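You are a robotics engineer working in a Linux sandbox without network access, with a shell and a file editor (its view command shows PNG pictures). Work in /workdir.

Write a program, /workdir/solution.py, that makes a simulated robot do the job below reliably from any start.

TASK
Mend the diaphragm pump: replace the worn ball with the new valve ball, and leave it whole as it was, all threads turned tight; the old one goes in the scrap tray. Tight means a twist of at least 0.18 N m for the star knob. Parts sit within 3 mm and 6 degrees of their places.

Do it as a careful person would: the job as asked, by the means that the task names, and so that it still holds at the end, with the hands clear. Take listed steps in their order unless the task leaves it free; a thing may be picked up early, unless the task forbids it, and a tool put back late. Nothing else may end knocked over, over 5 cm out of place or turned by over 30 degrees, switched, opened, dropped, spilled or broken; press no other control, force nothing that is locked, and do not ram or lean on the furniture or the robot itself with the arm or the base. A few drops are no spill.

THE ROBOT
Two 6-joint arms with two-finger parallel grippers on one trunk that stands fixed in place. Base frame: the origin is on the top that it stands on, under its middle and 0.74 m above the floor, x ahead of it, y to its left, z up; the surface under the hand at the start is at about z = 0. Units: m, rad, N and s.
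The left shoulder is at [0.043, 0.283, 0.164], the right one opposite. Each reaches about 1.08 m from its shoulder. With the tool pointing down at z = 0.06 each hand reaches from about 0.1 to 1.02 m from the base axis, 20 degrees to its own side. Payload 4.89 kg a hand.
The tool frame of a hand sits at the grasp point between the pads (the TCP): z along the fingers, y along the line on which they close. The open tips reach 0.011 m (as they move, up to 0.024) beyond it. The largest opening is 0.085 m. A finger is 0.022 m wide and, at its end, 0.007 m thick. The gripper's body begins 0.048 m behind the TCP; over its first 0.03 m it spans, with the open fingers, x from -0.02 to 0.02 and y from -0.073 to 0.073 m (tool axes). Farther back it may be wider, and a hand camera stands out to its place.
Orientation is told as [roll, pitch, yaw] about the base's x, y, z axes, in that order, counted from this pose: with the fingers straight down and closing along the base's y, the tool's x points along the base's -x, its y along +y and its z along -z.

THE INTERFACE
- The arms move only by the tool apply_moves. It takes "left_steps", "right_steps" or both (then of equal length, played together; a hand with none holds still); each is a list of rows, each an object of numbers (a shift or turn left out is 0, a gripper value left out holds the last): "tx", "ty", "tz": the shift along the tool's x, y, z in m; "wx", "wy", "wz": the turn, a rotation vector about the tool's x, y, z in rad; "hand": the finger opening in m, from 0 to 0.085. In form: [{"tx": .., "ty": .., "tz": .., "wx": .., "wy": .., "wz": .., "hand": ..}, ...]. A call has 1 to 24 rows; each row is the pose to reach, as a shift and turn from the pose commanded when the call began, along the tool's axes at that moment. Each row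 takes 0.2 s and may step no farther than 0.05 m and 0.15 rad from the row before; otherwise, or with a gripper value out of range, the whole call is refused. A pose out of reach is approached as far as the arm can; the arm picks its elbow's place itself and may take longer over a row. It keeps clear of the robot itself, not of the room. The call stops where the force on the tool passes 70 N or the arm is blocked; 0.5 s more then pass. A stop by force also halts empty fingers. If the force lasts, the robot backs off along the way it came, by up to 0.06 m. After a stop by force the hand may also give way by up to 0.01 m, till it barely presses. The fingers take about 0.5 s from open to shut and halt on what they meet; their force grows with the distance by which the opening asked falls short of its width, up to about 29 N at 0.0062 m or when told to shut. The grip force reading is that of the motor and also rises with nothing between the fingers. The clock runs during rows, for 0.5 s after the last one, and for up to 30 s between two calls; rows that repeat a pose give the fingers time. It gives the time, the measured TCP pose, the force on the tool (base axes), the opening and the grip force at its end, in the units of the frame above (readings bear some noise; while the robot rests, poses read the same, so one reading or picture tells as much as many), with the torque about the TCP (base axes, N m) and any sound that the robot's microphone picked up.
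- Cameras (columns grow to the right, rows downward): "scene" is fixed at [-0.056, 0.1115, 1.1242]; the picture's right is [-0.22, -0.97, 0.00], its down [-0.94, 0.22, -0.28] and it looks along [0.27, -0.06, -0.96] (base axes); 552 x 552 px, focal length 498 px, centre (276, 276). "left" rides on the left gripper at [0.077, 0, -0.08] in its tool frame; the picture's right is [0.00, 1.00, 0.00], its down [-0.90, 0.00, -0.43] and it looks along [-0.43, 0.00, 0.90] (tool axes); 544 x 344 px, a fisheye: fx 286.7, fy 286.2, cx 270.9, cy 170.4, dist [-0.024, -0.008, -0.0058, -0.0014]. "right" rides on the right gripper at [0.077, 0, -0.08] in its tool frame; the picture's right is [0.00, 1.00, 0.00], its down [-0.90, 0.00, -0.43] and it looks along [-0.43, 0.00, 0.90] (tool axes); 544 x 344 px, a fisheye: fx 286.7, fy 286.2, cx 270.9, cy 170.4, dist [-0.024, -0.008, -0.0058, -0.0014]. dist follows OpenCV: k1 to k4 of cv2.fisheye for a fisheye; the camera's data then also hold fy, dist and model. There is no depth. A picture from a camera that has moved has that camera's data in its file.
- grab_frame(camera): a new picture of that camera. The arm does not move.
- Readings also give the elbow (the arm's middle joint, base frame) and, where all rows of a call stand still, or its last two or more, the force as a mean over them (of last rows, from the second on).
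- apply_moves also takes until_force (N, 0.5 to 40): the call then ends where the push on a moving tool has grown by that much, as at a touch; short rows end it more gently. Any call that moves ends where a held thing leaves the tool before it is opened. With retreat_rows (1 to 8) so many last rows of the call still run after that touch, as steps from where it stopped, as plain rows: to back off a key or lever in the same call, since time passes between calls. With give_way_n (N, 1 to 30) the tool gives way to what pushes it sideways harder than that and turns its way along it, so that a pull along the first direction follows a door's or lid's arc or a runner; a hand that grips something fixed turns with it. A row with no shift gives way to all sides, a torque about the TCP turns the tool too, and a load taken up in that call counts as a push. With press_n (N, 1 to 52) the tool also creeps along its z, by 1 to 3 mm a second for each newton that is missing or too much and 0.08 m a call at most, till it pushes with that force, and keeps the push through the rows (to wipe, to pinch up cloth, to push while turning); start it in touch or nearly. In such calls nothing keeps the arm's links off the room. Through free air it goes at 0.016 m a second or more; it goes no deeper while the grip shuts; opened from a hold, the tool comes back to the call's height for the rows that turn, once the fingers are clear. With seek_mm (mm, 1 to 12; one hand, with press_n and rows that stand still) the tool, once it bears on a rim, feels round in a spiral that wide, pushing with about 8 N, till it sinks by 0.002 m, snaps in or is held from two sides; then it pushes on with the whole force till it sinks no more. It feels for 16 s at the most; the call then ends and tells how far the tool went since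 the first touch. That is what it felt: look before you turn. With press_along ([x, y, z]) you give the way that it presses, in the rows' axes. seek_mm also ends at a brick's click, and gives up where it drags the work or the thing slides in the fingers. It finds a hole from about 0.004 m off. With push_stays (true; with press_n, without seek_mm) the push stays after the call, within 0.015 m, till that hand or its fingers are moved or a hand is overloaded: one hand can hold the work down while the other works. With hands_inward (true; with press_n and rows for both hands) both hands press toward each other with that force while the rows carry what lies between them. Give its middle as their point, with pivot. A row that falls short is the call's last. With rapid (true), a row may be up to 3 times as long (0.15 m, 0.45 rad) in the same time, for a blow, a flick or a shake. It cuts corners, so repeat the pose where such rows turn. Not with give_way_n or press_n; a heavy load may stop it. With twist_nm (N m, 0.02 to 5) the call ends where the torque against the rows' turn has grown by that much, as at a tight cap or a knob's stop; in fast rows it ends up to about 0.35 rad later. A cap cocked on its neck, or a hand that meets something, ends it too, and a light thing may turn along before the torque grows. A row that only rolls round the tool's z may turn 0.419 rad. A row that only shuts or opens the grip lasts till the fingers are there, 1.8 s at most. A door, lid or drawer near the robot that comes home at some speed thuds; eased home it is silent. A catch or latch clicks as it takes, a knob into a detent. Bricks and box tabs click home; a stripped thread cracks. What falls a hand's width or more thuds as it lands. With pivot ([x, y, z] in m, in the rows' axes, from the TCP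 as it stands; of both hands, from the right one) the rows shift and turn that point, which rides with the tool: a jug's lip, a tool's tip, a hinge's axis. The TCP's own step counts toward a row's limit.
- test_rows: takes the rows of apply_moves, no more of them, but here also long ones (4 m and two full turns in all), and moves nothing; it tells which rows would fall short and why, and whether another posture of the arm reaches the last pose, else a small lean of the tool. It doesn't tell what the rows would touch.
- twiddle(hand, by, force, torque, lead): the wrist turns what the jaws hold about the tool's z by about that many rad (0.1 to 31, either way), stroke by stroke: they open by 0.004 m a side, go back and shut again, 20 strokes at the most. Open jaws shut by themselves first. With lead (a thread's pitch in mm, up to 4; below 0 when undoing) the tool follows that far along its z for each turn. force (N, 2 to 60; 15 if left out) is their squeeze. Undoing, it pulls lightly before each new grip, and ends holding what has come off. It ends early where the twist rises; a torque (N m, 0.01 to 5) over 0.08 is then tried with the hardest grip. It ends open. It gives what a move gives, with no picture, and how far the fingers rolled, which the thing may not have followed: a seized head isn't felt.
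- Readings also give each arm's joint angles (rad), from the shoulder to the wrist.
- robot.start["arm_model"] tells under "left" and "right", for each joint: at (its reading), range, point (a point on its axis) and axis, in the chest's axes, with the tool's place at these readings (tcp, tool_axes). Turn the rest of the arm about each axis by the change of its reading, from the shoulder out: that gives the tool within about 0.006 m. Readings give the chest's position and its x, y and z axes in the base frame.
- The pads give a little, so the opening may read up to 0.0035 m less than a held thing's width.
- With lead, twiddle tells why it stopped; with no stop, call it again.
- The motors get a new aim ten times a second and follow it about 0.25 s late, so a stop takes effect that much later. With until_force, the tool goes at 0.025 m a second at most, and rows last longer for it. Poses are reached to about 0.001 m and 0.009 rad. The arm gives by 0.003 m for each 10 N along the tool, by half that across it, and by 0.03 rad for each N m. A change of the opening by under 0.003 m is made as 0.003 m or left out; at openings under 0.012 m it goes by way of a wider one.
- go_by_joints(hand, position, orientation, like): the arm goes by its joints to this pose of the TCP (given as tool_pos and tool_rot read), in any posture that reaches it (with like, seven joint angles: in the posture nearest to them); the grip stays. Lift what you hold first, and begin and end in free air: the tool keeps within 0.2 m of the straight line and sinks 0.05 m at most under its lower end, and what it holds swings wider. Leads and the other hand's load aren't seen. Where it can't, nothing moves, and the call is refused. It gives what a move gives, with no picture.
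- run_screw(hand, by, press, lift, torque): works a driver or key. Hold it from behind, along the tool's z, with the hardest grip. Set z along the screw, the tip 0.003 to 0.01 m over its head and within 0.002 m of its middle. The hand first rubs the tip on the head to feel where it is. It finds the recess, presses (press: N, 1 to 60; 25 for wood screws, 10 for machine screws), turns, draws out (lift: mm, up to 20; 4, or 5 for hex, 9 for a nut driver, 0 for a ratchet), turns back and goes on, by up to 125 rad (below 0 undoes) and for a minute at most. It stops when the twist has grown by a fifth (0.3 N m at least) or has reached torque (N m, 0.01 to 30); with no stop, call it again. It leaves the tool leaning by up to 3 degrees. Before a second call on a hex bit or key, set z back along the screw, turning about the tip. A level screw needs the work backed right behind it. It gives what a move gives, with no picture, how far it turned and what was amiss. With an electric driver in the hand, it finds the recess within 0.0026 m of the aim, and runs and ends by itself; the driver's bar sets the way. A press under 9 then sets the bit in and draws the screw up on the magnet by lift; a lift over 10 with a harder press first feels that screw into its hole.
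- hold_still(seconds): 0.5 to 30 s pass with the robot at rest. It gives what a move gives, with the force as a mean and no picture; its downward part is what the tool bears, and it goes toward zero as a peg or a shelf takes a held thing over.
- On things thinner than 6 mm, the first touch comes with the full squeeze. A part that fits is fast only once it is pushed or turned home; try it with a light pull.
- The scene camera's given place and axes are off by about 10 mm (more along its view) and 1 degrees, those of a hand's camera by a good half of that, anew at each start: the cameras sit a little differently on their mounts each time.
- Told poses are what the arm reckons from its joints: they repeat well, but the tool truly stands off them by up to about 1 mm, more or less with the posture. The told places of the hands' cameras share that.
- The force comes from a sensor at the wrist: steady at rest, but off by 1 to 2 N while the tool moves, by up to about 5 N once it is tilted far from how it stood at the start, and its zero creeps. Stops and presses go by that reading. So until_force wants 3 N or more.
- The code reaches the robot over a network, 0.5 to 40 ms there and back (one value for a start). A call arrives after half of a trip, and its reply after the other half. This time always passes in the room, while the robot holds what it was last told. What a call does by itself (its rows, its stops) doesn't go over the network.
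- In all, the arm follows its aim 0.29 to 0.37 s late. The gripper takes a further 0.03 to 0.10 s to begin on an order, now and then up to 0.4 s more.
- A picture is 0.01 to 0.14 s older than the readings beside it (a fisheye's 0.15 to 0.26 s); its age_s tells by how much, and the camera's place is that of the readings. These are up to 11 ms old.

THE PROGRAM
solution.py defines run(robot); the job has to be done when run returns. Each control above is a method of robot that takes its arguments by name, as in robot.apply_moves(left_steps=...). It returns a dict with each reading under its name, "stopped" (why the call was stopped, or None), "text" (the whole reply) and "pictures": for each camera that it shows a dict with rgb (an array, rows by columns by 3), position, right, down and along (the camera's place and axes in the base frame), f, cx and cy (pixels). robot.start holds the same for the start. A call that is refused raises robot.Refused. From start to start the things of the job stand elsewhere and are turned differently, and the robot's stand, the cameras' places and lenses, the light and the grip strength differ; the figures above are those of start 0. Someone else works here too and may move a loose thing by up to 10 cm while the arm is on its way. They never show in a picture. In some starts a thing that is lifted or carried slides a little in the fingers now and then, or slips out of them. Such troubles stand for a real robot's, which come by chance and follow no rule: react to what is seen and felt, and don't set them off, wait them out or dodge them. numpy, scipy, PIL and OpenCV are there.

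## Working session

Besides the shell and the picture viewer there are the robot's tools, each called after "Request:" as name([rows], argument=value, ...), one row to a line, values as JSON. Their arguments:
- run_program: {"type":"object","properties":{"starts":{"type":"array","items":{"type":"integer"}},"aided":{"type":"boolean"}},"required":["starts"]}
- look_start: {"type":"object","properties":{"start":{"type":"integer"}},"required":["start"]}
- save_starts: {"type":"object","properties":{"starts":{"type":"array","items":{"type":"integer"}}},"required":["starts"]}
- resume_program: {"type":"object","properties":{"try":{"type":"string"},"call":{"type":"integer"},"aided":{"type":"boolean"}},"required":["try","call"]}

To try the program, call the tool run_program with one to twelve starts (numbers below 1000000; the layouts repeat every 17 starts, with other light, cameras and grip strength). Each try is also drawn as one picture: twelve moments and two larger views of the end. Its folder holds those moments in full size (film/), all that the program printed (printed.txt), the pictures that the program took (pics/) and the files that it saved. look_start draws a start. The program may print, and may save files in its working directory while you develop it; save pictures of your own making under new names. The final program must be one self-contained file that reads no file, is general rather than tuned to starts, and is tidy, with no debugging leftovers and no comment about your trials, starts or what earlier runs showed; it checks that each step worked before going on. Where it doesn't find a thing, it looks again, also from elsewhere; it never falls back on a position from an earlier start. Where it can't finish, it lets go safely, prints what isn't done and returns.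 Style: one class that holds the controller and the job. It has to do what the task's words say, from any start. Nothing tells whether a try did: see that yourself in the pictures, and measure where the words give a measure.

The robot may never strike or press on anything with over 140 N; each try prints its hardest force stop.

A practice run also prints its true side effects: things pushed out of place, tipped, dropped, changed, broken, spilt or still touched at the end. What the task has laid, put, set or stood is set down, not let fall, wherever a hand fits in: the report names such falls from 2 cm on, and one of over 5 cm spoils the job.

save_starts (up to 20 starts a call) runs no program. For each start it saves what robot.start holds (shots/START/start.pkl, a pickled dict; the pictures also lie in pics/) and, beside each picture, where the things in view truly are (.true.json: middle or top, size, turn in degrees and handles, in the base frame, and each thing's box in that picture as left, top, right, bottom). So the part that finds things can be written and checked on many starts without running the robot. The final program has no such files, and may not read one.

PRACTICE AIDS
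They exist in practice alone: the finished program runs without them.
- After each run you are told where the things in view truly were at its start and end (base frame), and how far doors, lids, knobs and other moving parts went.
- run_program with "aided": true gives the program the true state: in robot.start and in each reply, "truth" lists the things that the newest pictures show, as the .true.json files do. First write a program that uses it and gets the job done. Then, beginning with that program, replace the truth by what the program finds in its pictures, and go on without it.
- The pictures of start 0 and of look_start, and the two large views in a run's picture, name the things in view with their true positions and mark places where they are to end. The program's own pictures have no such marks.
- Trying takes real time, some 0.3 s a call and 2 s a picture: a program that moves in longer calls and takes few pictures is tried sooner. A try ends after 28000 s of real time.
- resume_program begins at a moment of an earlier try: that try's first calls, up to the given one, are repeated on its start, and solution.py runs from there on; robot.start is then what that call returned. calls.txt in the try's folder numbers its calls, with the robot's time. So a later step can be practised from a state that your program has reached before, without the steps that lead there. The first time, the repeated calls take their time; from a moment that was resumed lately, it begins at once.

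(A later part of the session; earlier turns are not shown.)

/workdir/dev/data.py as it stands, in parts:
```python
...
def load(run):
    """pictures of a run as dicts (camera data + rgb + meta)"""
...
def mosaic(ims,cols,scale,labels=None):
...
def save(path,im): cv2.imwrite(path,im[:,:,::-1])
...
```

```bash
cd /workdir; cat src/c_motion.py
```

```text
class PumpMender:
    """Holds the arms' controller, the eyes and the job."""

    def __init__(self, robot):
        self.robot = robot
        self.now = robot.start
        self.arms = {hand: {key: np.array(value, float) for key, value in robot.start['arm_model'][hand].items()}
                     for hand in SIDE}
        self.aim = {hand: self.measured(hand) for hand in SIDE}      # what the arm was last told, as a transform
        self.at = {hand: self.measured_pose(hand) for hand in SIDE}  # the same as (x, y, z, yaw, tilt)
        self.hand = None                                             # the hand at work; the other one waits aside
        self.held = None                                             # the name of what it holds
        self.in_hand = np.eye(4)                                     # where that sits, in the hand frame
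        self.where = {'trunk': np.eye(4)}                            # name: transform in the base frame
        self.mount = {hand: np.zeros(6) for hand in SIDE}            # corrections to the cameras' told places
        self.pump_for = {}                                           # the pump's place as each arm reckons it
        self.bench = None                                            # map of where bare bench was seen
        self.views = []
        self.done = []

    # ---------------------------------------------------------------- readings and rows

    def call(self, control, **arguments):
        """Use one of the robot's controls; give the reason why it didn't run to its end, or None."""
        self.now = getattr(self.robot, control)(**arguments)
        return self.now['stopped'] or ('out of reach' if 'hand out of reach' in self.now['text'] else None)

    def read(self, name, hand=None):
        return np.array(self.now[f'{hand or self.hand}_{name}'], float)

    def measured(self, hand):
        roll, pitch, yaw = self.read('tool_rot', hand)
        return frame(*self.read('tool_pos', hand), yaw, pitch) @ rigid(turn=(roll, 0, 0))

    def measured_pose(self, hand):
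        joints = self.read('joint angles', hand)
        return pose_of(self.measured(hand), SIDE[hand] * (joints[6] - joints[0]))

    def note_aim(self, pose, aim=None, free=False):
        """Book the pose that the hand was sent to. The readings correct the booking in free air, and replace it when far off."""
        aim = frame(*pose) if aim is None else aim
        miss = np.linalg.inv(aim) @ self.measured(self.hand)
        if np.linalg.norm(miss[:3, 3]) > 0.004 or np.linalg.norm(turn_of(miss)) > 0.03:
            pose, aim = self.measured_pose(self.hand), aim @ miss
        elif free:
            aim = aim @ rigid(miss[:3, 3] * 0.75, turn_of(miss) * 0.3)
        self.at[self.hand], self.aim[self.hand] = np.array(pose), aim

    def rows(self, poses):
        start = np.linalg.inv(self.aim[self.hand] @ FLIP)
        steps = [start @ frame(*pose) @ FLIP for pose in poses]
        return [dict(zip(('tx', 'ty', 'tz', 'wx', 'wy', 'wz'), map(float, np.r_[step[:3, 3], turn_of(step)])))
                for step in steps]

    def send(self, rows, **limits):
        return self.call('apply_moves', **{self.hand + '_steps': rows}, **limits)

    def follow(self, poses, free=True):
        """Run through the poses; tell whether the hand got to the last one."""
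        for first in range(0, len(poses), 24):
            batch = poses[first:first + 24]
            stopped = self.send(self.rows(batch))
            self.note_aim(batch[-1], free=free and not stopped)
            if np.linalg.norm(self.at[self.hand] - batch[-1]) > (0.005 if stopped else 0.04):
                return False
        return True

    def slide(self, goal, step=0.02, free=True):
        return self.follow(line(self.at[self.hand], goal, step), free)

    def settle(self, goal):
        """Go to a near pose and trim out what the joints' friction leaves of a sideways miss."""
        for _ in range(3):
            self.slide(goal, 0.015)
            if np.linalg.norm(self.read('tool_pos')[:2] - goal[:2]) < 0.0006:
                break

    def feel(self, goal, force=3, step=0.0015):
        """Go straight toward goal until something is touched; give the way that was left, or None without a touch."""
        start = self.at[self.hand]
        poses = line(start, goal, step)
        for first in range(0, len(poses), 24):
            batch = poses[first:first + 24]
            if self.send(self.rows(batch), until_force=force):
                way = goal[:3] - start[:3]
                share = (self.read('tool_pos') - start[:3]) @ way / (way @ way)
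                self.note_aim(start + (goal - start) * share)
                return (1 - share) * np.linalg.norm(way)
            self.note_aim(batch[-1])
        return None

    def spin(self, angle, lead=0., **limits):
        """Roll the hand about its fingers (clockwise from above is positive), following a thread of pitch lead."""
        count = max(1, int(np.ceil(abs(angle) / 0.41)))
        turns = angle * np.arange(1, count + 1) / count
        stopped = self.send([{'wz': float(a), 'tz': float(a * lead / TURN)} for a in turns], **limits)
        if stopped or 'press_n' in limits:
            now = self.measured_pose(self.hand)
            angle, sink = self.at[self.hand][3] - now[3], self.at[self.hand][2] - now[2]
        else:
            sink = angle * lead / TURN
        self.note_aim(self.at[self.hand] - [0, 0, sink, angle, 0], self.aim[self.hand] @ frame(z=-sink, yaw=-angle),
                      free=not (lead or limits or stopped))
        return stopped

    def jaws(self, opening):
        self.send([{'hand': float(opening)}])

    def holds(self, name):
        return abs(self.read('gripper_width') - GRIP[KIND[name]][1]) < 0.004

    # ---------------------------------------------------------------- planning

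    def posture(self, pose, joints=None):
        """Joint angles and joint places that put the hand at pose, or None where the arm can't."""
        arm, goal = self.arms[self.hand], frame(*pose) @ FLIP
        chest = np.array(self.robot.start['chest position'])
        joints = (arm['at'] if joints is None else joints).copy()
        joints[6] = joints[0] + SIDE[self.hand] * pose[3]
        for _ in range(25):
            chain, points, axes = rigid(chest), [], []
            for point, axis, angle in zip(arm['point'], arm['axis'], joints - arm['at']):
                points.append(carry(chain, point))
                axes.append(chain[:3, :3] @ axis)
                link = rigid(turn=axis * angle)
                link[:3, 3] = point - link[:3, :3] @ point
                chain = chain @ link
            tcp = carry(chain, arm['tcp'])
            miss = np.r_[goal[:3, 3] - tcp, turn_of(goal[:3, :3] @ (chain[:3, :3] @ arm['tool_axes'].T).T)]
            if np.linalg.norm(miss) < 0.002:
                low, high = arm['range'].T
                inside = (joints > low + 0.05) & (joints < high - 0.05) | (low == high)
                return (joints, np.array(points)) if inside.all() else None
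            jacobian = np.r_[np.cross(axes, tcp - np.array(points)).T, np.transpose(axes)]
            change = jacobian.T @ np.linalg.solve(jacobian @ jacobian.T + 1e-5 * np.eye(6), miss)
            joints += change * min(1, 0.5 / np.abs(change).max())
        return None

    def obstacles(self, without=()):
        return np.concatenate([PLANES[KIND[name]] @ np.linalg.inv(place) for name, place in self.where.items()
                               if name != self.held and name not in without])

    @staticmethod
    def gap(spheres, planes):
        """The least distance between the spheres and the blocks with these planes."""
        outside = (planes[..., :3] @ spheres[:, :3].T + planes[..., 3:]).max(axis=1)
        return (outside - spheres[:, 3]).min()

    def shape(self, opening):
        spheres = hand_shape(opening)
        if self.held:
            points = carry(self.in_hand, load_shape(KIND[self.held]))
            spheres = np.r_[spheres, np.c_[points, np.zeros(len(points))]]
        return spheres

    def clearance(self, poses, spheres, planes, enough=0.):
        """The least gap to any block along the poses, the forearm's too; it ends at a gap under enough or a pose out of reach."""
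        joints, least = None, 1.
        for pose in poses:
            posture = self.posture(pose, joints)
            if posture is None:
                return -1.
            joints, points = posture
            bends = np.r_[points[3:6], carry(frame(*pose), np.array([[0, 0, 0.242]]))]
            links = np.concatenate([np.linspace(a, b, 5) for a, b in zip(bends, bends[1:])])
            body = np.c_[carry(frame(*pose), spheres[:, :3]), spheres[:, 3]]
            least = min(least, self.gap(np.r_[body, np.c_[links, np.full(len(links), 0.06)]], planes))
            if least < enough:
                break
        return least

    def routes(self, goal):
        """The corner poses of clear ways to goal, the shortest first: up, across (by a detour if need be) and down."""
        start = self.at[self.hand]
        if np.linalg.norm(goal - start) < 0.015:
            yield [goal]
            return
        spheres, planes = self.shape(float(self.read('gripper_width'))), self.obstacles()
        tightest = min(self.clearance([end], spheres, planes) for end in (start, goal))
        margin = min(0.015, tightest - 0.002)
        lowest = max(start[2], goal[2])
        ways = []
        for z in [lowest] + [z for z in np.arange(0.1, 0.47, 0.04) if z > lowest + 0.01]:
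            up, down = np.r_[start[:2], z, start[3:]], np.r_[goal[:2], z, goal[3:]]
            ways.append([up, down, goal])
            ways += [[up, (up + down) / 2 + np.r_[shift, 0, 0], down, goal]
                     for radius in (0.08, 0.16) for shift in ring(radius, 0, 6)]
        ways.sort(key=lambda way: np.linalg.norm(np.diff([start] + way, axis=0)[:, :3], axis=1).sum() + 0.1 * len(way))
        for way in ways:
            poses = self.along(way, 0.015)
            if all(self.clearance(part, spheres, planes, margin) >= margin for part in (poses[::4], poses)):
                yield way

    def along(self, way, step, turn=0.12):
        return [pose for a, b in zip([self.at[self.hand]] + way, way) for pose in line(a, b, step, turn)]

    def shortfall(self, way):
        """Ask the robot whether its arm can go this way and keep clear of the robot itself; give its objection, or None."""
        rows, keys = self.rows(self.along(way, 0.3, 0.8)[-24:]), ('wx', 'wy', 'wz')
        for before, row in zip(rows, rows[1:]):     # count the turn on past half a turn
            last, turn = np.array([before[key] for key in keys]), np.array([row[key] for key in keys])
            other = turn * (1 - TURN / max(np.linalg.norm(turn), 1e-9))
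            if np.linalg.norm(other - last) < np.linalg.norm(turn - last):
                row.update(zip(keys, map(float, other)))
        text = self.robot.test_rows(**{self.hand + '_steps': rows})['text']
        return text if 'fall short' in text else None

    def travel(self, goal, then=()):
        """Go to goal by a clear way, provided that the poses then can be reached from there; tell whether that worked."""
        if self.posture(goal) is None:
            return False
        for _, way in zip(range(30), self.routes(goal)):
            objection = self.shortfall(way + list(then))
            if not objection:
                return self.follow(self.along(way, 0.025 if self.held else 0.04))
            if 'no clear posture' in objection:
                break
        return False

    def withdraw(self):
        """Bring the working hand up and aside, where it is out of the other's way."""
        if self.hand:
            aside = np.array([0.42, 0.42 * SIDE[self.hand], 0.42, 0, 0])
            if not self.travel(aside):
                self.slide(np.r_[self.at[self.hand][:2], 0.42, self.at[self.hand][3:]])
                if not self.travel(aside):
                    raise RuntimeError(f'the {self.hand} hand finds no way aside')

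    def use(self, hand):
        if hand != self.hand:
            self.withdraw()
            self.hand = hand
            if hand in self.pump_for:
                shift = self.pump_for[hand] @ np.linalg.inv(self.where['pump'])
                for name in [name for name, place in self.where.items() if name == 'pump' or place[2, 3] > DECK - 0.01]:
                    self.where[name] = shift @ self.where[name]

    def hand_poses(self, name, place, grip):
        """The clear poses of the hand that have the part between the jaws at this place, the best first."""
        kind = KIND[name]
        turns = {'ball': [(yaw, tilt) for yaw in np.arange(24) * TURN / 24 for tilt in np.radians([0, -15, 15, -28, 28])],
                 'knob': [(k * NOTCH, 0) for k in range(10)],
                 'manifold': [(0, 0)] if self.held else [(0, 0), (np.pi, 0)]}[kind]
        spheres, planes = hand_shape(GRIP[kind][2]), self.obstacles(without=[name])
        options = []
        for yaw, tilt in turns:
            pose = pose_of(place @ frame(yaw=yaw, tilt=tilt) @ np.linalg.inv(grip))
            gap = min(self.gap(np.c_[carry(frame(*backed(pose, back)), spheres[:, :3]), spheres[:, 3]], planes)
                      for back in (0, HOVER / 2, HOVER))
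            for counted in pose[3] + np.array([-TURN, 0, TURN]):
                cost = 0.02 * abs(pose[4]) - min(gap, 0.025) + 0.001 * abs(counted - self.at[self.hand][3])
                if gap > 0.002 and abs(counted) < 4.5:
                    options.append((cost, np.r_[pose[:3], counted, pose[4]]))
        for _, pose in sorted(options, key=lambda option: option[0]):
            if self.clearance([pose, backed(pose, HOVER)], spheres, planes, 0.002) >= 0.002:
                yield pose

    def hover(self, name, places, grip, hands):
        """Bring the first hand that can over the first place that it can work at; give its working pose and the place."""
        opening = GRIP[KIND[name]][2]
        for hand in hands:
            self.use(hand)
            if not self.held and abs(self.read('gripper_width') - opening) > 0.003:
                self.jaws(opening)
            for place in places():
                for pose in self.hand_poses(name, place, grip):
                    if self.travel(backed(pose, HOVER), then=[backed(pose, -0.006)]):
                        return pose, place
        raise RuntimeError(f'no hand can get to where the {name} is to be taken or put')
```

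```bash
cd /workdir; cat src/e_job.py; cat src/x_aid.py; cat dev/data.py dev/cam.py; cat dev/lg.sh
```

```text
    # ---------------------------------------------------------------- taking and putting

    def on_pump(self, y, z):
        return self.where['pump'] @ frame(y=y, z=z)

    def hands_for(self, *places):
        """Both hands, first the one on whose side the places lie."""
        middle = np.mean([place[1, 3] for place in places])
        return sorted(SIDE, key=lambda hand: -SIDE[hand] * middle - 0.005 * (hand == self.hand))

    def take(self, name, bound_for):
        """Look for the part, close the jaws on it and lift it."""
        kind = KIND[name]
        grip, opening = frame(*GRIP[kind][0]), GRIP[kind][2]
        for _ in range(8):
            pose, _ = self.hover(name, lambda: [self.where[name]], grip, self.hands_for(self.where[name], bound_for))
            grasp = np.linalg.inv(self.where[name]) @ frame(*pose)
            if not self.look_again(name):
                self.search(name)
                continue
            seen = pose_of(self.where[name] @ grasp, pose[3])
            if np.linalg.norm((seen - pose) * [1, 1, 1, 0.03, 0]) > 0.006:
                continue
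            self.settle(backed(seen, 0.026))
            left = self.feel(seen, force=4, step=0.003)
            if (left or 0) > 0.003 or not self.between_jaws(name):
                self.slide(backed(seen, HOVER))
                continue
            self.jaws(0)
            if self.holds(name):
                self.held, self.in_hand = name, np.linalg.inv(grasp)
                self.slide(backed(seen, HOVER), 0.01)
                if self.still_held():
                    return
            else:
                self.jaws(opening)
                self.slide(backed(seen, HOVER))
        raise RuntimeError(f'the {name} could not be picked up')

    def still_held(self):
        """Check the jaws and see how the part sits in them; if it is gone, find it again."""
        name = self.held
        if self.holds(name):
            self.look_in_hand()
            return True
        self.held = None
        self.search(name)
        return False

    def lower(self, places, rise=0.008):
        """Carry the held part to one of the places and lower it by touch; give the place, and how far above it the part stopped."""
        name = self.held
        pose, place = self.hover(name, places, self.in_hand, [self.hand])
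        grasp = frame(*pose) @ self.in_hand
        if not self.still_held():
            return place, None
        pose = pose_of(grasp @ np.linalg.inv(self.in_hand), pose[3])
        self.settle(backed(pose, rise))
        left = self.feel(backed(pose, -0.006))
        return place, (left or 0) - 0.006

    def release(self):
        name = self.held
        self.where[name] = frame(*self.at[self.hand]) @ self.in_hand
        self.held = None
        self.jaws(GRIP[KIND[name]][2])
        self.slide(backed(self.at[self.hand], HOVER))

    def put(self, name, places, rise=0.008, within=0.004):
        """Get the part to one of places() and see it lie there."""
        for _ in range(6):
            if self.held != name:
                self.take(name, places()[0])
            place, above = self.lower(places, rise)
            if above is None:
                continue
            if above > 0.003:
                self.slide(backed(self.at[self.hand], 0.02), 0.005)
                continue
            self.release()
            if not self.look_again(name):
                self.search(name)
            if np.linalg.norm(self.where[name][:3, 3] - place[:3, 3]) < within:
                return
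        raise RuntimeError(f'the {name} could not be put in its place')

    def free_places(self, name):
        """Places on bare bench for setting a part aside, well away from all else and the nearest first."""
        if self.held != name:
            return [self.where[name]]
        planes, shape = self.obstacles(), load_shape(KIND[name])
        yaw = pose_of(self.aim[self.hand] @ self.in_hand)[3]
        ball, shoulder, found = self.where['new ball'][:2, 3], self.arms[self.hand]['point'][0][:2], []
        for x in np.arange(-0.1, 0.55, 0.02):
            for y in np.arange(-0.1, 0.5, 0.02) * SIDE[self.hand]:
                points = carry(frame(x, y, 0, yaw), shape)
                room = min(self.bare_around(points), self.gap(np.c_[points, np.zeros(len(points))], planes),
                           np.linalg.norm(points[:, :2] - ball, axis=1).min() - 0.05)
                if room > 0.02 and np.hypot(*([x, y] - shoulder)) > 0.27:
                    found.append((np.hypot(*([x, y] - self.at[self.hand][:2])) - 4 * min(room, 0.07), x, y))
        return [frame(x, y, 0, yaw) for _, x, y in sorted(found)]

    def set_aside(self, name):
        self.put(name, lambda: self.free_places(name), within=0.15)

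    # ---------------------------------------------------------------- the knobs

    def stroke_ends(self, pose):
        """The least and the greatest yaw that the wrist can turn to at pose, in steps that meet the knob alike."""
        ends = []
        for way in (-1, 1):
            end = pose
            while True:
                beyond = end + [0, 0, 0, way * (NOTCH + 0.04), 0]
                if self.posture(beyond) is None or self.shortfall([pose, beyond]):
                    break
                end = end + [0, 0, 0, way * NOTCH, 0]
            ends.append(end[3])
        return ends

    def on_thread(self):
        """Try the held knob with a light pull."""
        pose = self.at[self.hand]
        if self.feel(backed(pose, 0.006), force=5, step=0.001) is None:
            return False
        self.slide(pose, free=False)
        return True

    def unscrew(self, name):
        grip, opening = frame(*GRIP['knob'][0]), GRIP['knob'][2]
        pose, _ = self.hover(name, lambda: [self.where[name]], grip, self.hands_for(self.where[name]))
        least, most = self.stroke_ends(pose)
        self.spin(pose[3] - least)
        pose[3] = least
        self.settle(backed(pose, 0.02))
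        if (self.feel(pose, force=4, step=0.003) or 0) > 0.003:
            raise RuntimeError(f'the jaws do not get round the {name}')
        for stroke in range(14):
            self.jaws(0)
            if not self.holds(name):
                raise RuntimeError(f'the jaws do not hold the {name}')
            self.spin(least - most, PITCH)
            if not self.on_thread():
                self.held, self.in_hand = name, grip
                self.slide(backed(self.at[self.hand], 0.03), 0.01)
                self.still_held()
                return stroke * (most - least)
            self.jaws(opening)
            self.spin(most - least)
            self.settle(np.r_[pose[:2], self.at[self.hand][2], least, 0])
        raise RuntimeError(f'the {name} does not come off')

    def start_thread(self, name):
        """Set the knob on its stud and turn it till it holds; give the turn made."""
        for attempt in range(8):
            if self.held != name:
                self.take(name, self.on_pump(KNOBS[name] * STUD, STUD_TOP))
            top = self.on_pump(KNOBS[name] * STUD, STUD_TOP)
            pose, _ = self.hover(name, lambda: [top], self.in_hand, [self.hand])
            least, most = self.stroke_ends(pose)
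            self.spin(pose[3] - most)
            if not self.still_held():
                continue
            probe = ring(0.0018 * (attempt > 1), 0, 3, phase=attempt // 3)[attempt % 3]
            pose = np.r_[top[:3, 3] + probe - carry(frame(yaw=most), self.in_hand[:3, 3]), most, 0]
            self.settle(backed(pose, 0.008))
            self.feel(backed(pose, -0.006), step=0.001)
            self.spin(most - least, press_n=4)
            if self.on_thread():
                self.held = None
                return most - least
            self.slide(backed(self.at[self.hand], 0.02), 0.01)
        raise RuntimeError(f'the {name} does not take its thread')

    def screw_on(self, name, free_turn):
        """Run the knob down by free_turn, which is known to be short of its seat, then tighten it by feel."""
        opening = GRIP['knob'][2]
        turned = self.start_thread(name)
        stud = self.on_pump(KNOBS[name] * STUD, SLEEVE_TOP)
        while True:
            self.jaws(opening)
            least, most = self.stroke_ends(self.at[self.hand])
            self.spin(self.at[self.hand][3] - most)
            self.settle(np.r_[stud[:2, 3], self.at[self.hand][2], most, 0])
            stroke = min(most - least, NOTCH * ((free_turn - turned) // NOTCH))
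            if stroke < 1:
                break
            self.jaws(0)
            turned += stroke
            if self.spin(stroke, PITCH, twist_nm=0.2):
                turned = free_turn
        for _ in range(5):
            stopped = self.call('twiddle', hand=self.hand, by=31., force=20, lead=PITCH * 1000, torque=TIGHT)
            self.note_aim(self.measured_pose(self.hand), self.measured(self.hand))
            if stopped:
                break
        self.where[name] = stud
        self.slide(backed(self.at[self.hand], HOVER))
        if 'rose to the torque' not in (stopped or '') or not self.look_again(name):
            raise RuntimeError(f'the {name} did not get tight')

    # ---------------------------------------------------------------- the job

    def mend(self):
        self.survey()
        free_turn = {}
        for name in KNOBS:
            free_turn[name] = self.unscrew(name)
            self.set_aside(name)
        closed = np.linalg.inv(self.where['pump']) @ self.where['manifold']
        self.set_aside('manifold')
        seat = self.worn_seat()
        self.put('worn ball', lambda: [self.where['tray'] @ frame(z=TRAY_FLOOR + BALL)], within=0.06)
        self.put('new ball', lambda: [self.on_pump(seat, SEAT_LEVEL)])
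        self.put('manifold', lambda: [self.where['pump'] @ closed], rise=STUD_TOP - DECK + 0.005)
        for name in KNOBS:
            self.screw_on(name, free_turn[name] - 1)
        self.withdraw()


def run(robot):
    PumpMender(robot).mend()


# ---- development only: truth in place of sight, and logging
import pickle, time
TRUE = {'knob': ('star knob',), 'manifold': ('outlet manifold',), 'ball': ('valve ball', 'worn ball'),
        'tray': ('scrap tray',), 'rest': ('ball rest',), 'leaflet': ('leaflet',)}
def true_place(t, kind):
    if 'top' in t:
        return frame(t['top'][0], t['top'][1], 0, np.radians(t['yaw'] + 90))
    c = np.array(t['centre']); yaw = np.radians(t['yaw'])
    if kind == 'ball': return frame(*c)
    if kind == 'knob': return frame(*c, yaw) @ frame(-0.0012, 0, -0.011)
    return frame(c[0], c[1], c[2] - t['size'][2] / 2, yaw + np.pi / 2)
class Aided(PumpMender):
    def __init__(s, robot):
        super().__init__(robot); s.meta = []; s.log = open('log.txt', 'w')
    def say(s, *a):
        print('%6.1f' % s.now['clock'], *a, file=s.log, flush=True)
    def call(s, control, **k):
        st = super().call(control, **k)
        if s.hand:
            rows = k.get(s.hand + '_steps', [])
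            extra = [l for l in s.now['text'].split('\n') if 'sound' in l or 'heard' in l or 'micro' in l]
            s.say('   ', control, len(rows), {a: b for a, b in k.items() if 'steps' not in a}, s.hand, np.round(s.measured_pose(s.hand), 4).tolist(), 'w', s.read('gripper_width'), 'F', s.read('force').tolist(), 'T', s.read('ft_torque').tolist(), (st or '')[:130], extra or '')
        return st
    def shortfall(s, way):
        t = super().shortfall(way)
        if t: s.say('NOT IN REACH', np.round(way[-1], 3).tolist(), t[26:150])
        return t
    def look(s, tag=''):
        s.call('hold_still', seconds=0.5)
        o = s.robot.grab_frame(camera=s.hand)
        s.meta.append(dict(tag=tag, cam=s.hand, truth=o.get('truth'), held=s.held, in_hand=s.in_hand.copy(), where={k: v.copy() for k, v in s.where.items()},
                           read={k: v for k, v in s.now.items() if k not in ('pictures', 'text', 'truth', 'arm_model')}))
        pickle.dump(s.meta, open('meta.pkl', 'wb'))
        s.truth = o['truth']
        return o
    def true(s, name, near=None, radius=9):
        kind = KIND[name]; best = None
        for t in s.truth:
            if t['name'] in TRUE[kind] and (t['name'] == 'worn ball') == (name == 'worn ball'):
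                p = true_place(t, kind)
                others = [q for n, q in s.where.items() if n != name and KIND[n] == kind and np.linalg.norm(q[:3, 3] - p[:3, 3]) < 0.005]
                d = 0 if near is None else np.linalg.norm(p[:3, 3] - near[:3, 3])
                if not others and d < radius and (best is None or d < best[0]): best = (d, p, t)
        if best and best[2].get('tilt', 0) > 3 and kind != 'ball': s.say('TILTED', name, best[2]); print('TILTED', name, best[2])
        return best and best[1:]
    def survey(s):
        s.hand = 'right'
        for hand, side in SIDE.items():
            s.use(hand)
            for k, (x, y, yaw) in enumerate([(0.17, 0.18, 0), (0.22, 0.24, -1), (0.24, 0.12, -2)]):
                if s.travel(np.array([x, y * side, 0.42, yaw * side * np.pi / 2, 0])):
                    s.look('survey')
                    for name in ('manifold', 'tray', 'rest', 'leaflet', 'new ball'):
                        t = s.true(name)
                        if t: s.where[name] = t[0]
        m = pose_of(s.where['manifold']); s.where['pump'] = frame(m[0], m[1], 0, m[3])
        for name, e in KNOBS.items(): s.where[name] = s.on_pump(e * STUD, SLEEVE_TOP) @ frame(yaw=-np.pi / 2)
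        s.B = m[1] < 0
        for hand in ('right', 'left'):
            s.use(hand)
            for k in range(4):
                yaw = SIDE[hand] * (-np.pi + k * np.pi / 2)
                if s.travel(np.array([m[0], m[1], 0.29 if k % 2 else 0.25, yaw, 0])): s.look('pump')
    def bare_around(s, points):
        x, y = points[:, 0], points[:, 1]
        edge = (0.34 - x) if s.B else (x + 0.04)
        return min(edge.min(), (np.hypot(x - 0.06, np.abs(y) - 0.42) - 0.1).min())
    def look_again(s, name):
        s.look('again ' + name)
        t = s.true(name, s.where[name], 0.13)
        if not t: s.say('NOT SEEN', name); return False
        p = t[0]
        if KIND[name] in ('knob', 'manifold'):
            per = NOTCH if KIND[name] == 'knob' else np.pi
            d = pose_of(s.where[name])[3] - pose_of(p)[3]; p = p @ frame(yaw=per * np.round(d / per))
        d = (p[:3, 3] - s.where[name][:3, 3]) * 1000
        s.say('SEEN', name, np.round(d, 1), t[1])
        if np.linalg.norm(d) > 4: print('%.0f moved' % s.now['clock'], name, np.round(d), t[1]['centre'], t[1]['tilt'])
        s.where[name] = p
        return True
    def between_jaws(s, name):
        s.look('jaws ' + name)
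        t = s.true(name, s.where[name], 0.004)
        if not t: print('%.0f not between jaws' % s.now['clock'], name)
        return bool(t)
    def look_in_hand(s):
        s.look('hand ' + s.held)
        H = s.measured(s.hand)
        t = s.true(s.held, H @ s.in_hand, 0.05)
        if not t: s.say('HELD NOT SEEN'); return
        rel = np.linalg.inv(H) @ t[0]; d = (rel[:3, 3] - s.in_hand[:3, 3]) * 1000
        s.say('HELD', s.held, np.round(d, 1), t[1])
        if np.linalg.norm(d) > 2:
            print('%.0f slid' % s.now['clock'], s.held, np.round(d, 1), t[1]['tilt']); s.in_hand = s.in_hand.copy(); s.in_hand[:3, 3] = rel[:3, 3]
    def search(s, name):
        print('%.0f search' % s.now['clock'], name, np.round(s.at[s.hand], 3)); s.say('SEARCH', name)
        s.where.pop(name, None)
        here = s.at[s.hand]; side = SIDE[s.hand]
        for p in [np.r_[here[:2], 0.3, here[3], 0]] + [np.array([x, y * side, 0.42, yaw * side * np.pi / 2, 0]) for x, y, yaw in [(0.17, 0.18, 0), (0.22, 0.24, -1), (0.24, 0.12, -2)]]:
            if s.travel(p):
                s.look('search ' + name); t = s.true(name)
                if t:
                    print('   found', t[1]); s.where[name] = t[0]
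                    if KIND[name] != 'ball' and t[1]['tilt'] > 8: raise RuntimeError('on its side')
                    return
        raise RuntimeError('lost ' + name)
    def worn_seat(s):
        m = pose_of(s.where['pump'])
        yaw = min([0, np.pi, -np.pi], key=lambda y: abs(y - s.at[s.hand][3]) + 9 * (s.posture(np.array([m[0], m[1], 0.22, y, 0])) is None))
        s.travel(np.array([m[0], m[1], 0.22, yaw, 0])); s.look('seats')
        s.where['worn ball'] = s.true('worn ball')[0]
        y = (np.linalg.inv(s.where['pump']) @ s.where['worn ball'])[1, 3]; y = SEAT * np.sign(y)
        s.where['sound ball'] = s.on_pump(-y, SEAT_LEVEL)
        return y
    def put(s, name, places, **k):
        s.say('PUT', name)
        if name == 'worn ball':
            def again():
                s.look('tray'); t = s.true('tray')
                if t: s.where['tray'] = t[0]
                return places()
            return super().put(name, again, **k)
        return super().put(name, places, **k)
def run(robot):
    m = Aided(robot); t = time.process_time()
    try: m.mend(); print('DONE', m.now['clock'], 'cpu', round(time.process_time() - t))
    except RuntimeError as e: print('FAILED', m.now['clock'], e)
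import sys,glob,json,pickle,os,cv2,numpy as np
def load(run):
    """pictures of a run as dicts (camera data + rgb + meta)"""
    if os.path.exists(run+'/shots.pkl'): return pickle.load(open(run+'/shots.pkl','rb'))
    meta=pickle.load(open(run+'/meta.pkl','rb'))
    files=sorted((f for f in glob.glob(run+'/pics/*.png') if not os.path.basename(f).startswith('000_')),key=lambda f:int(os.path.basename(f).split('_')[0]))
    out=[]
    for m,f in zip(meta,files[-len(meta):] if len(files)>len(meta) else files):
        p=json.load(open(f[:-4]+'.json')); p['rgb']=cv2.imread(f)[:,:,::-1].copy(); p.update(m); p['file']=f
        for k in ('position','right','down','along','dist'):
            if k in p: p[k]=np.array(p[k])
        out.append(p)
    return out
def mosaic(ims,cols,scale,labels=None):
    H=max(i.shape[0] for i in ims);W=max(i.shape[1] for i in ims); out=[]
    for k,i in enumerate(ims):
        c=np.zeros((H,W,3),np.uint8);c[:i.shape[0],:i.shape[1]]=i
        c=cv2.resize(c,None,fx=scale,fy=scale,interpolation=cv2.INTER_CUBIC if scale>=1 else cv2.INTER_AREA)
        if labels: cv2.putText(c,str(labels[k]),(4,14),cv2.FONT_HERSHEY_SIMPLEX,0.45,(255,255,0),1,cv2.LINE_AA)
        out.append(c)
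    while len(out)%cols: out.append(np.zeros_like(out[0]))
    return np.vstack([np.hstack(out[r:r+cols]) for r in range(0,len(out),cols)])
def save(path,im): cv2.imwrite(path,im[:,:,::-1])
if __name__=='__main__':
    S=load(sys.argv[1]); cols=int(sys.argv[3]); scale=float(sys.argv[4])
    idx=[int(a) for a in sys.argv[5:]] or range(len(S))
    save(sys.argv[2],mosaic([S[i]['rgb'] for i in idx],cols,scale,[f"{i} {S[i]['cam']} {S[i]['tag']}" for i in idx]))
import numpy as np,cv2
class Cam:
    def __init__(s,p):
        s.p=p; s.rgb=p['rgb']; s.o=np.array(p['position'],float)
        M=np.array([p['right'],p['down'],p['along']],float).T
        u,_,vt=np.linalg.svd(M); s.R=u@vt
        s.f=np.array([p['f'],p.get('fy',p['f'])]); s.c=np.array([p['cx'],p['cy']])
        s.k=np.array(p['dist']) if p.get('model')=='fisheye' else None
    def proj(s,P):
        q=(np.asarray(P,float)-s.o)@s.R
        if s.k is None: return q[...,:2]/q[...,2:]*s.f+s.c
        r=np.hypot(q[...,0],q[...,1]); t=np.arctan2(r,q[...,2]); t2=t*t
        td=t*(1+t2*(s.k[0]+t2*(s.k[1]+t2*(s.k[2]+t2*s.k[3]))))
        return q[...,:2]*(td/np.maximum(r,1e-12))[...,None]*s.f+s.c
    def ray(s,uv):
        m=(np.asarray(uv,float)-s.c)/s.f
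        if s.k is None: d=np.concatenate([m,np.ones(m.shape[:-1]+(1,))],-1)
        else:
            td=np.hypot(m[...,0],m[...,1]); t=td.copy()
            for _ in range(10):
                t2=t*t; t=td/(1+t2*(s.k[0]+t2*(s.k[1]+t2*(s.k[2]+t2*s.k[3]))))
            d=np.concatenate([m*(np.sin(t)/np.maximum(td,1e-12))[...,None],np.cos(t)[...,None]],-1)
        d=d@s.R.T
        return d/np.linalg.norm(d,axis=-1,keepdims=True)
    def onz(s,uv,z):
        d=s.ray(uv); return s.o+d*((z-s.o[2])/d[...,2:3])
    def ortho(s,c,z,half,res):
        hx,hy=half
        xs=c[0]+np.arange(hx,-hx,-res); ys=c[1]+np.arange(hy,-hy,-res)
        X,Y=np.meshgrid(xs,ys,indexing='ij')
        uv=s.proj(np.stack([X,Y,np.full_like(X,z)],-1)).astype(np.float32)
        return cv2.remap(s.rgb,uv[...,0],uv[...,1],cv2.INTER_CUBIC)
def tri(cams,uvs):
    A=np.zeros((3,3));b=np.zeros(3)
    for c,uv in zip(cams,uvs):
        d=c.ray(np.array(uv,float)); M=np.eye(3)-np.outer(d,d); A+=M;b+=M@c.o
    P=np.linalg.solve(A,b)
    return P,[np.round(c.proj(P)-uv,1) for c,uv in zip(cams,uvs)]
#!/bin/sh
# lg.sh rundir from to : the log between two clock times, shortened
awk -v a=$2 -v b=$3 '$1+0>=a && $1+0<=b' $1/log.txt | grep -v -e hold_still -e 'NOT IN' | sed "s/stopped in row \([0-9]*\) ([a-z]* hand): the force on the tool changed.*/TOUCH \1/; s/apply_moves//; s/'size': \[[^]]*\], //; s/  */ /g" | cut -c1-${4:-210}
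```

```bash
cd /workdir; python3 dev/data.py runs/015_start4 v/a.png 3 1.0 0 1 2 3 4 5; python3 dev/data.py runs/015_start4 v/b.png 3 1.0 6 7 8 9 10 11 12 13; ls shots | head -30
```

```text
0
1
10
11
12
13
14
15
16
2
3
4
5
6
7
8
9
```

View /workdir/v/a.png

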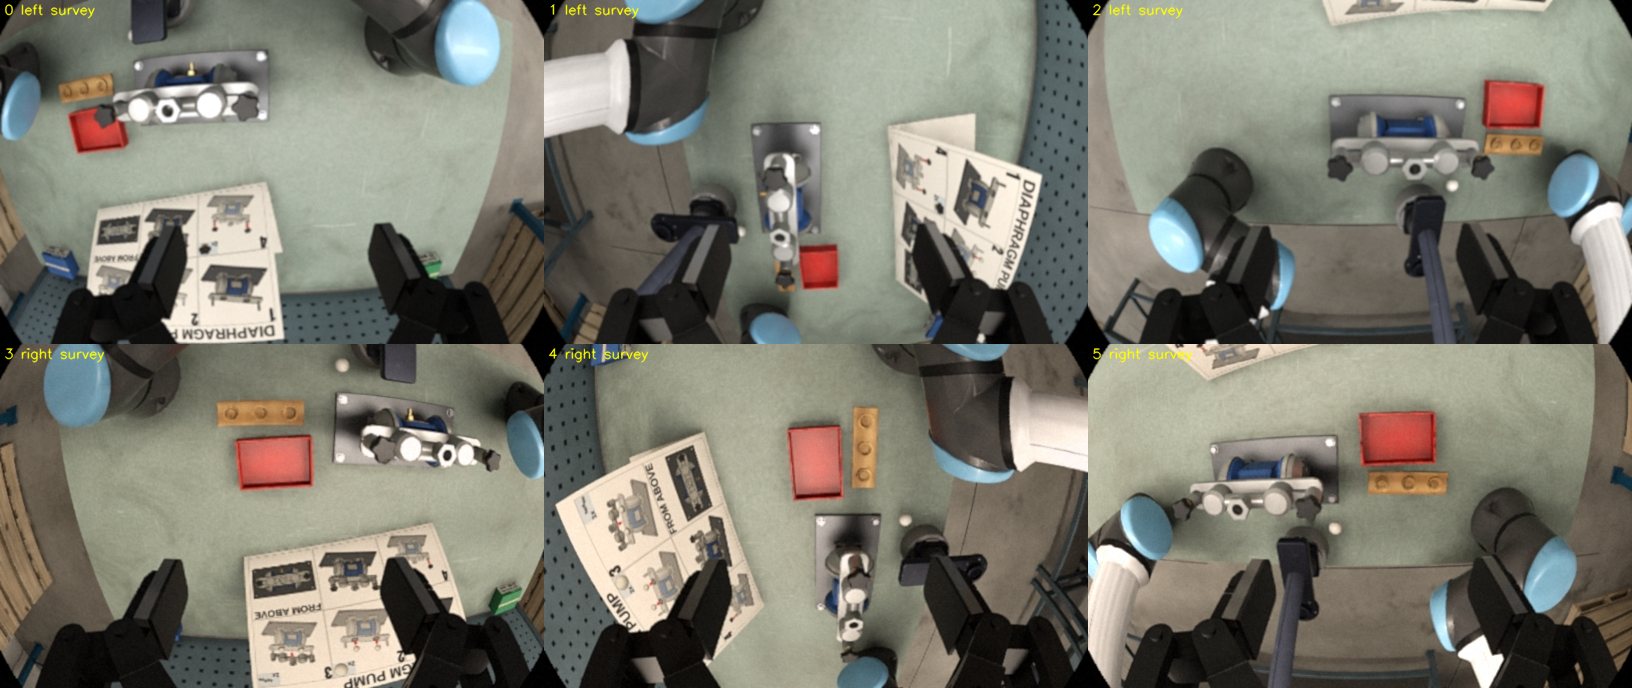

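View /workdir/v/b.png

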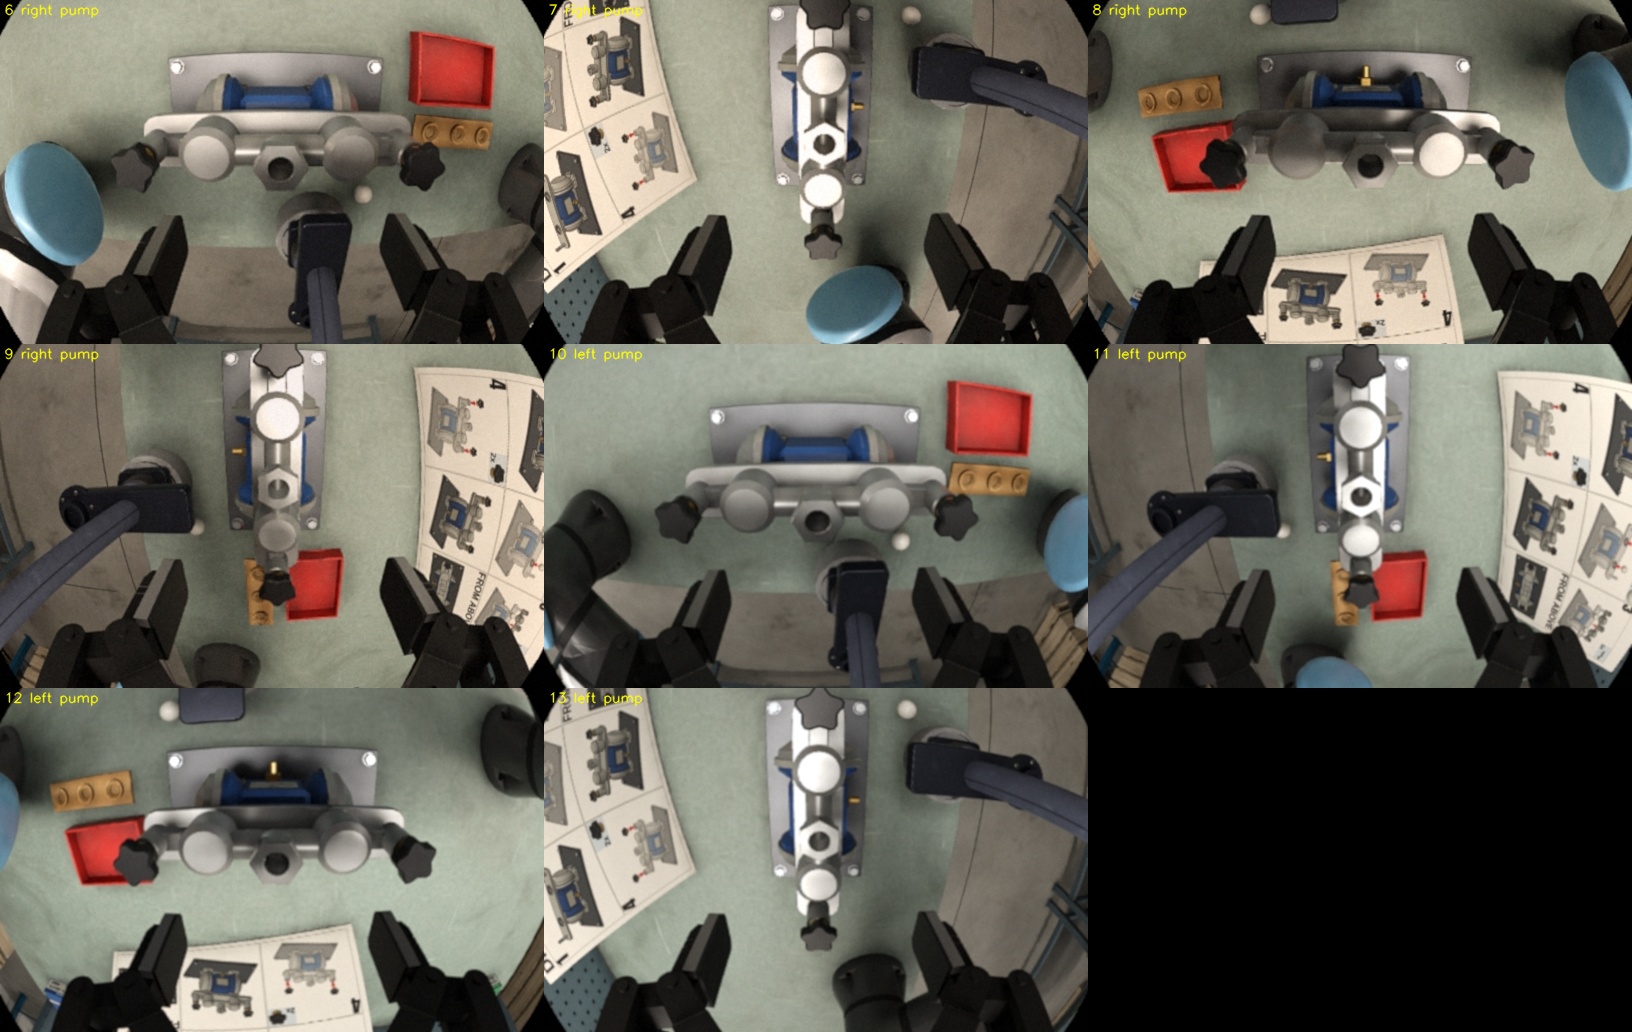

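```bash
cd /workdir; python3 - <<'E'
import sys; sys.path.insert(0,'dev')
from data import *
ims=[];lab=[]
for s in range(17):
    d=pickle.load(open(f'shots/{s}/start.pkl','rb'))
    for c in ('left','right'):
        if c=='right' and s%2: continue
        if c=='left' and not s%2: continue
        ims.append(d['pictures'][c]['rgb']); lab.append(f'{s} {c}')
print({k:(v if k!='rgb' else v.shape) for k,v in d['pictures']['left'].items()})
save('v/a.png',mosaic(ims,5,0.6,lab))
E
```

```text
{'position': array([0.4136, 0.2736, 0.5127]), 'right': array([ 1.5e-03,  1.0e+00, -5.0e-04]), 'down': array([ 0.9025, -0.0011,  0.4307]), 'along': array([ 0.4307, -0.0012, -0.9025]), 'f': 286.7, 'cx': 270.9, 'cy': 170.4, 'fy': 286.2, 'dist': array([-0.024 , -0.008 , -0.0058, -0.0014]), 'model': 'fisheye', 'age_s': 0.215, 'rgb': (344, 544, 3)}
```

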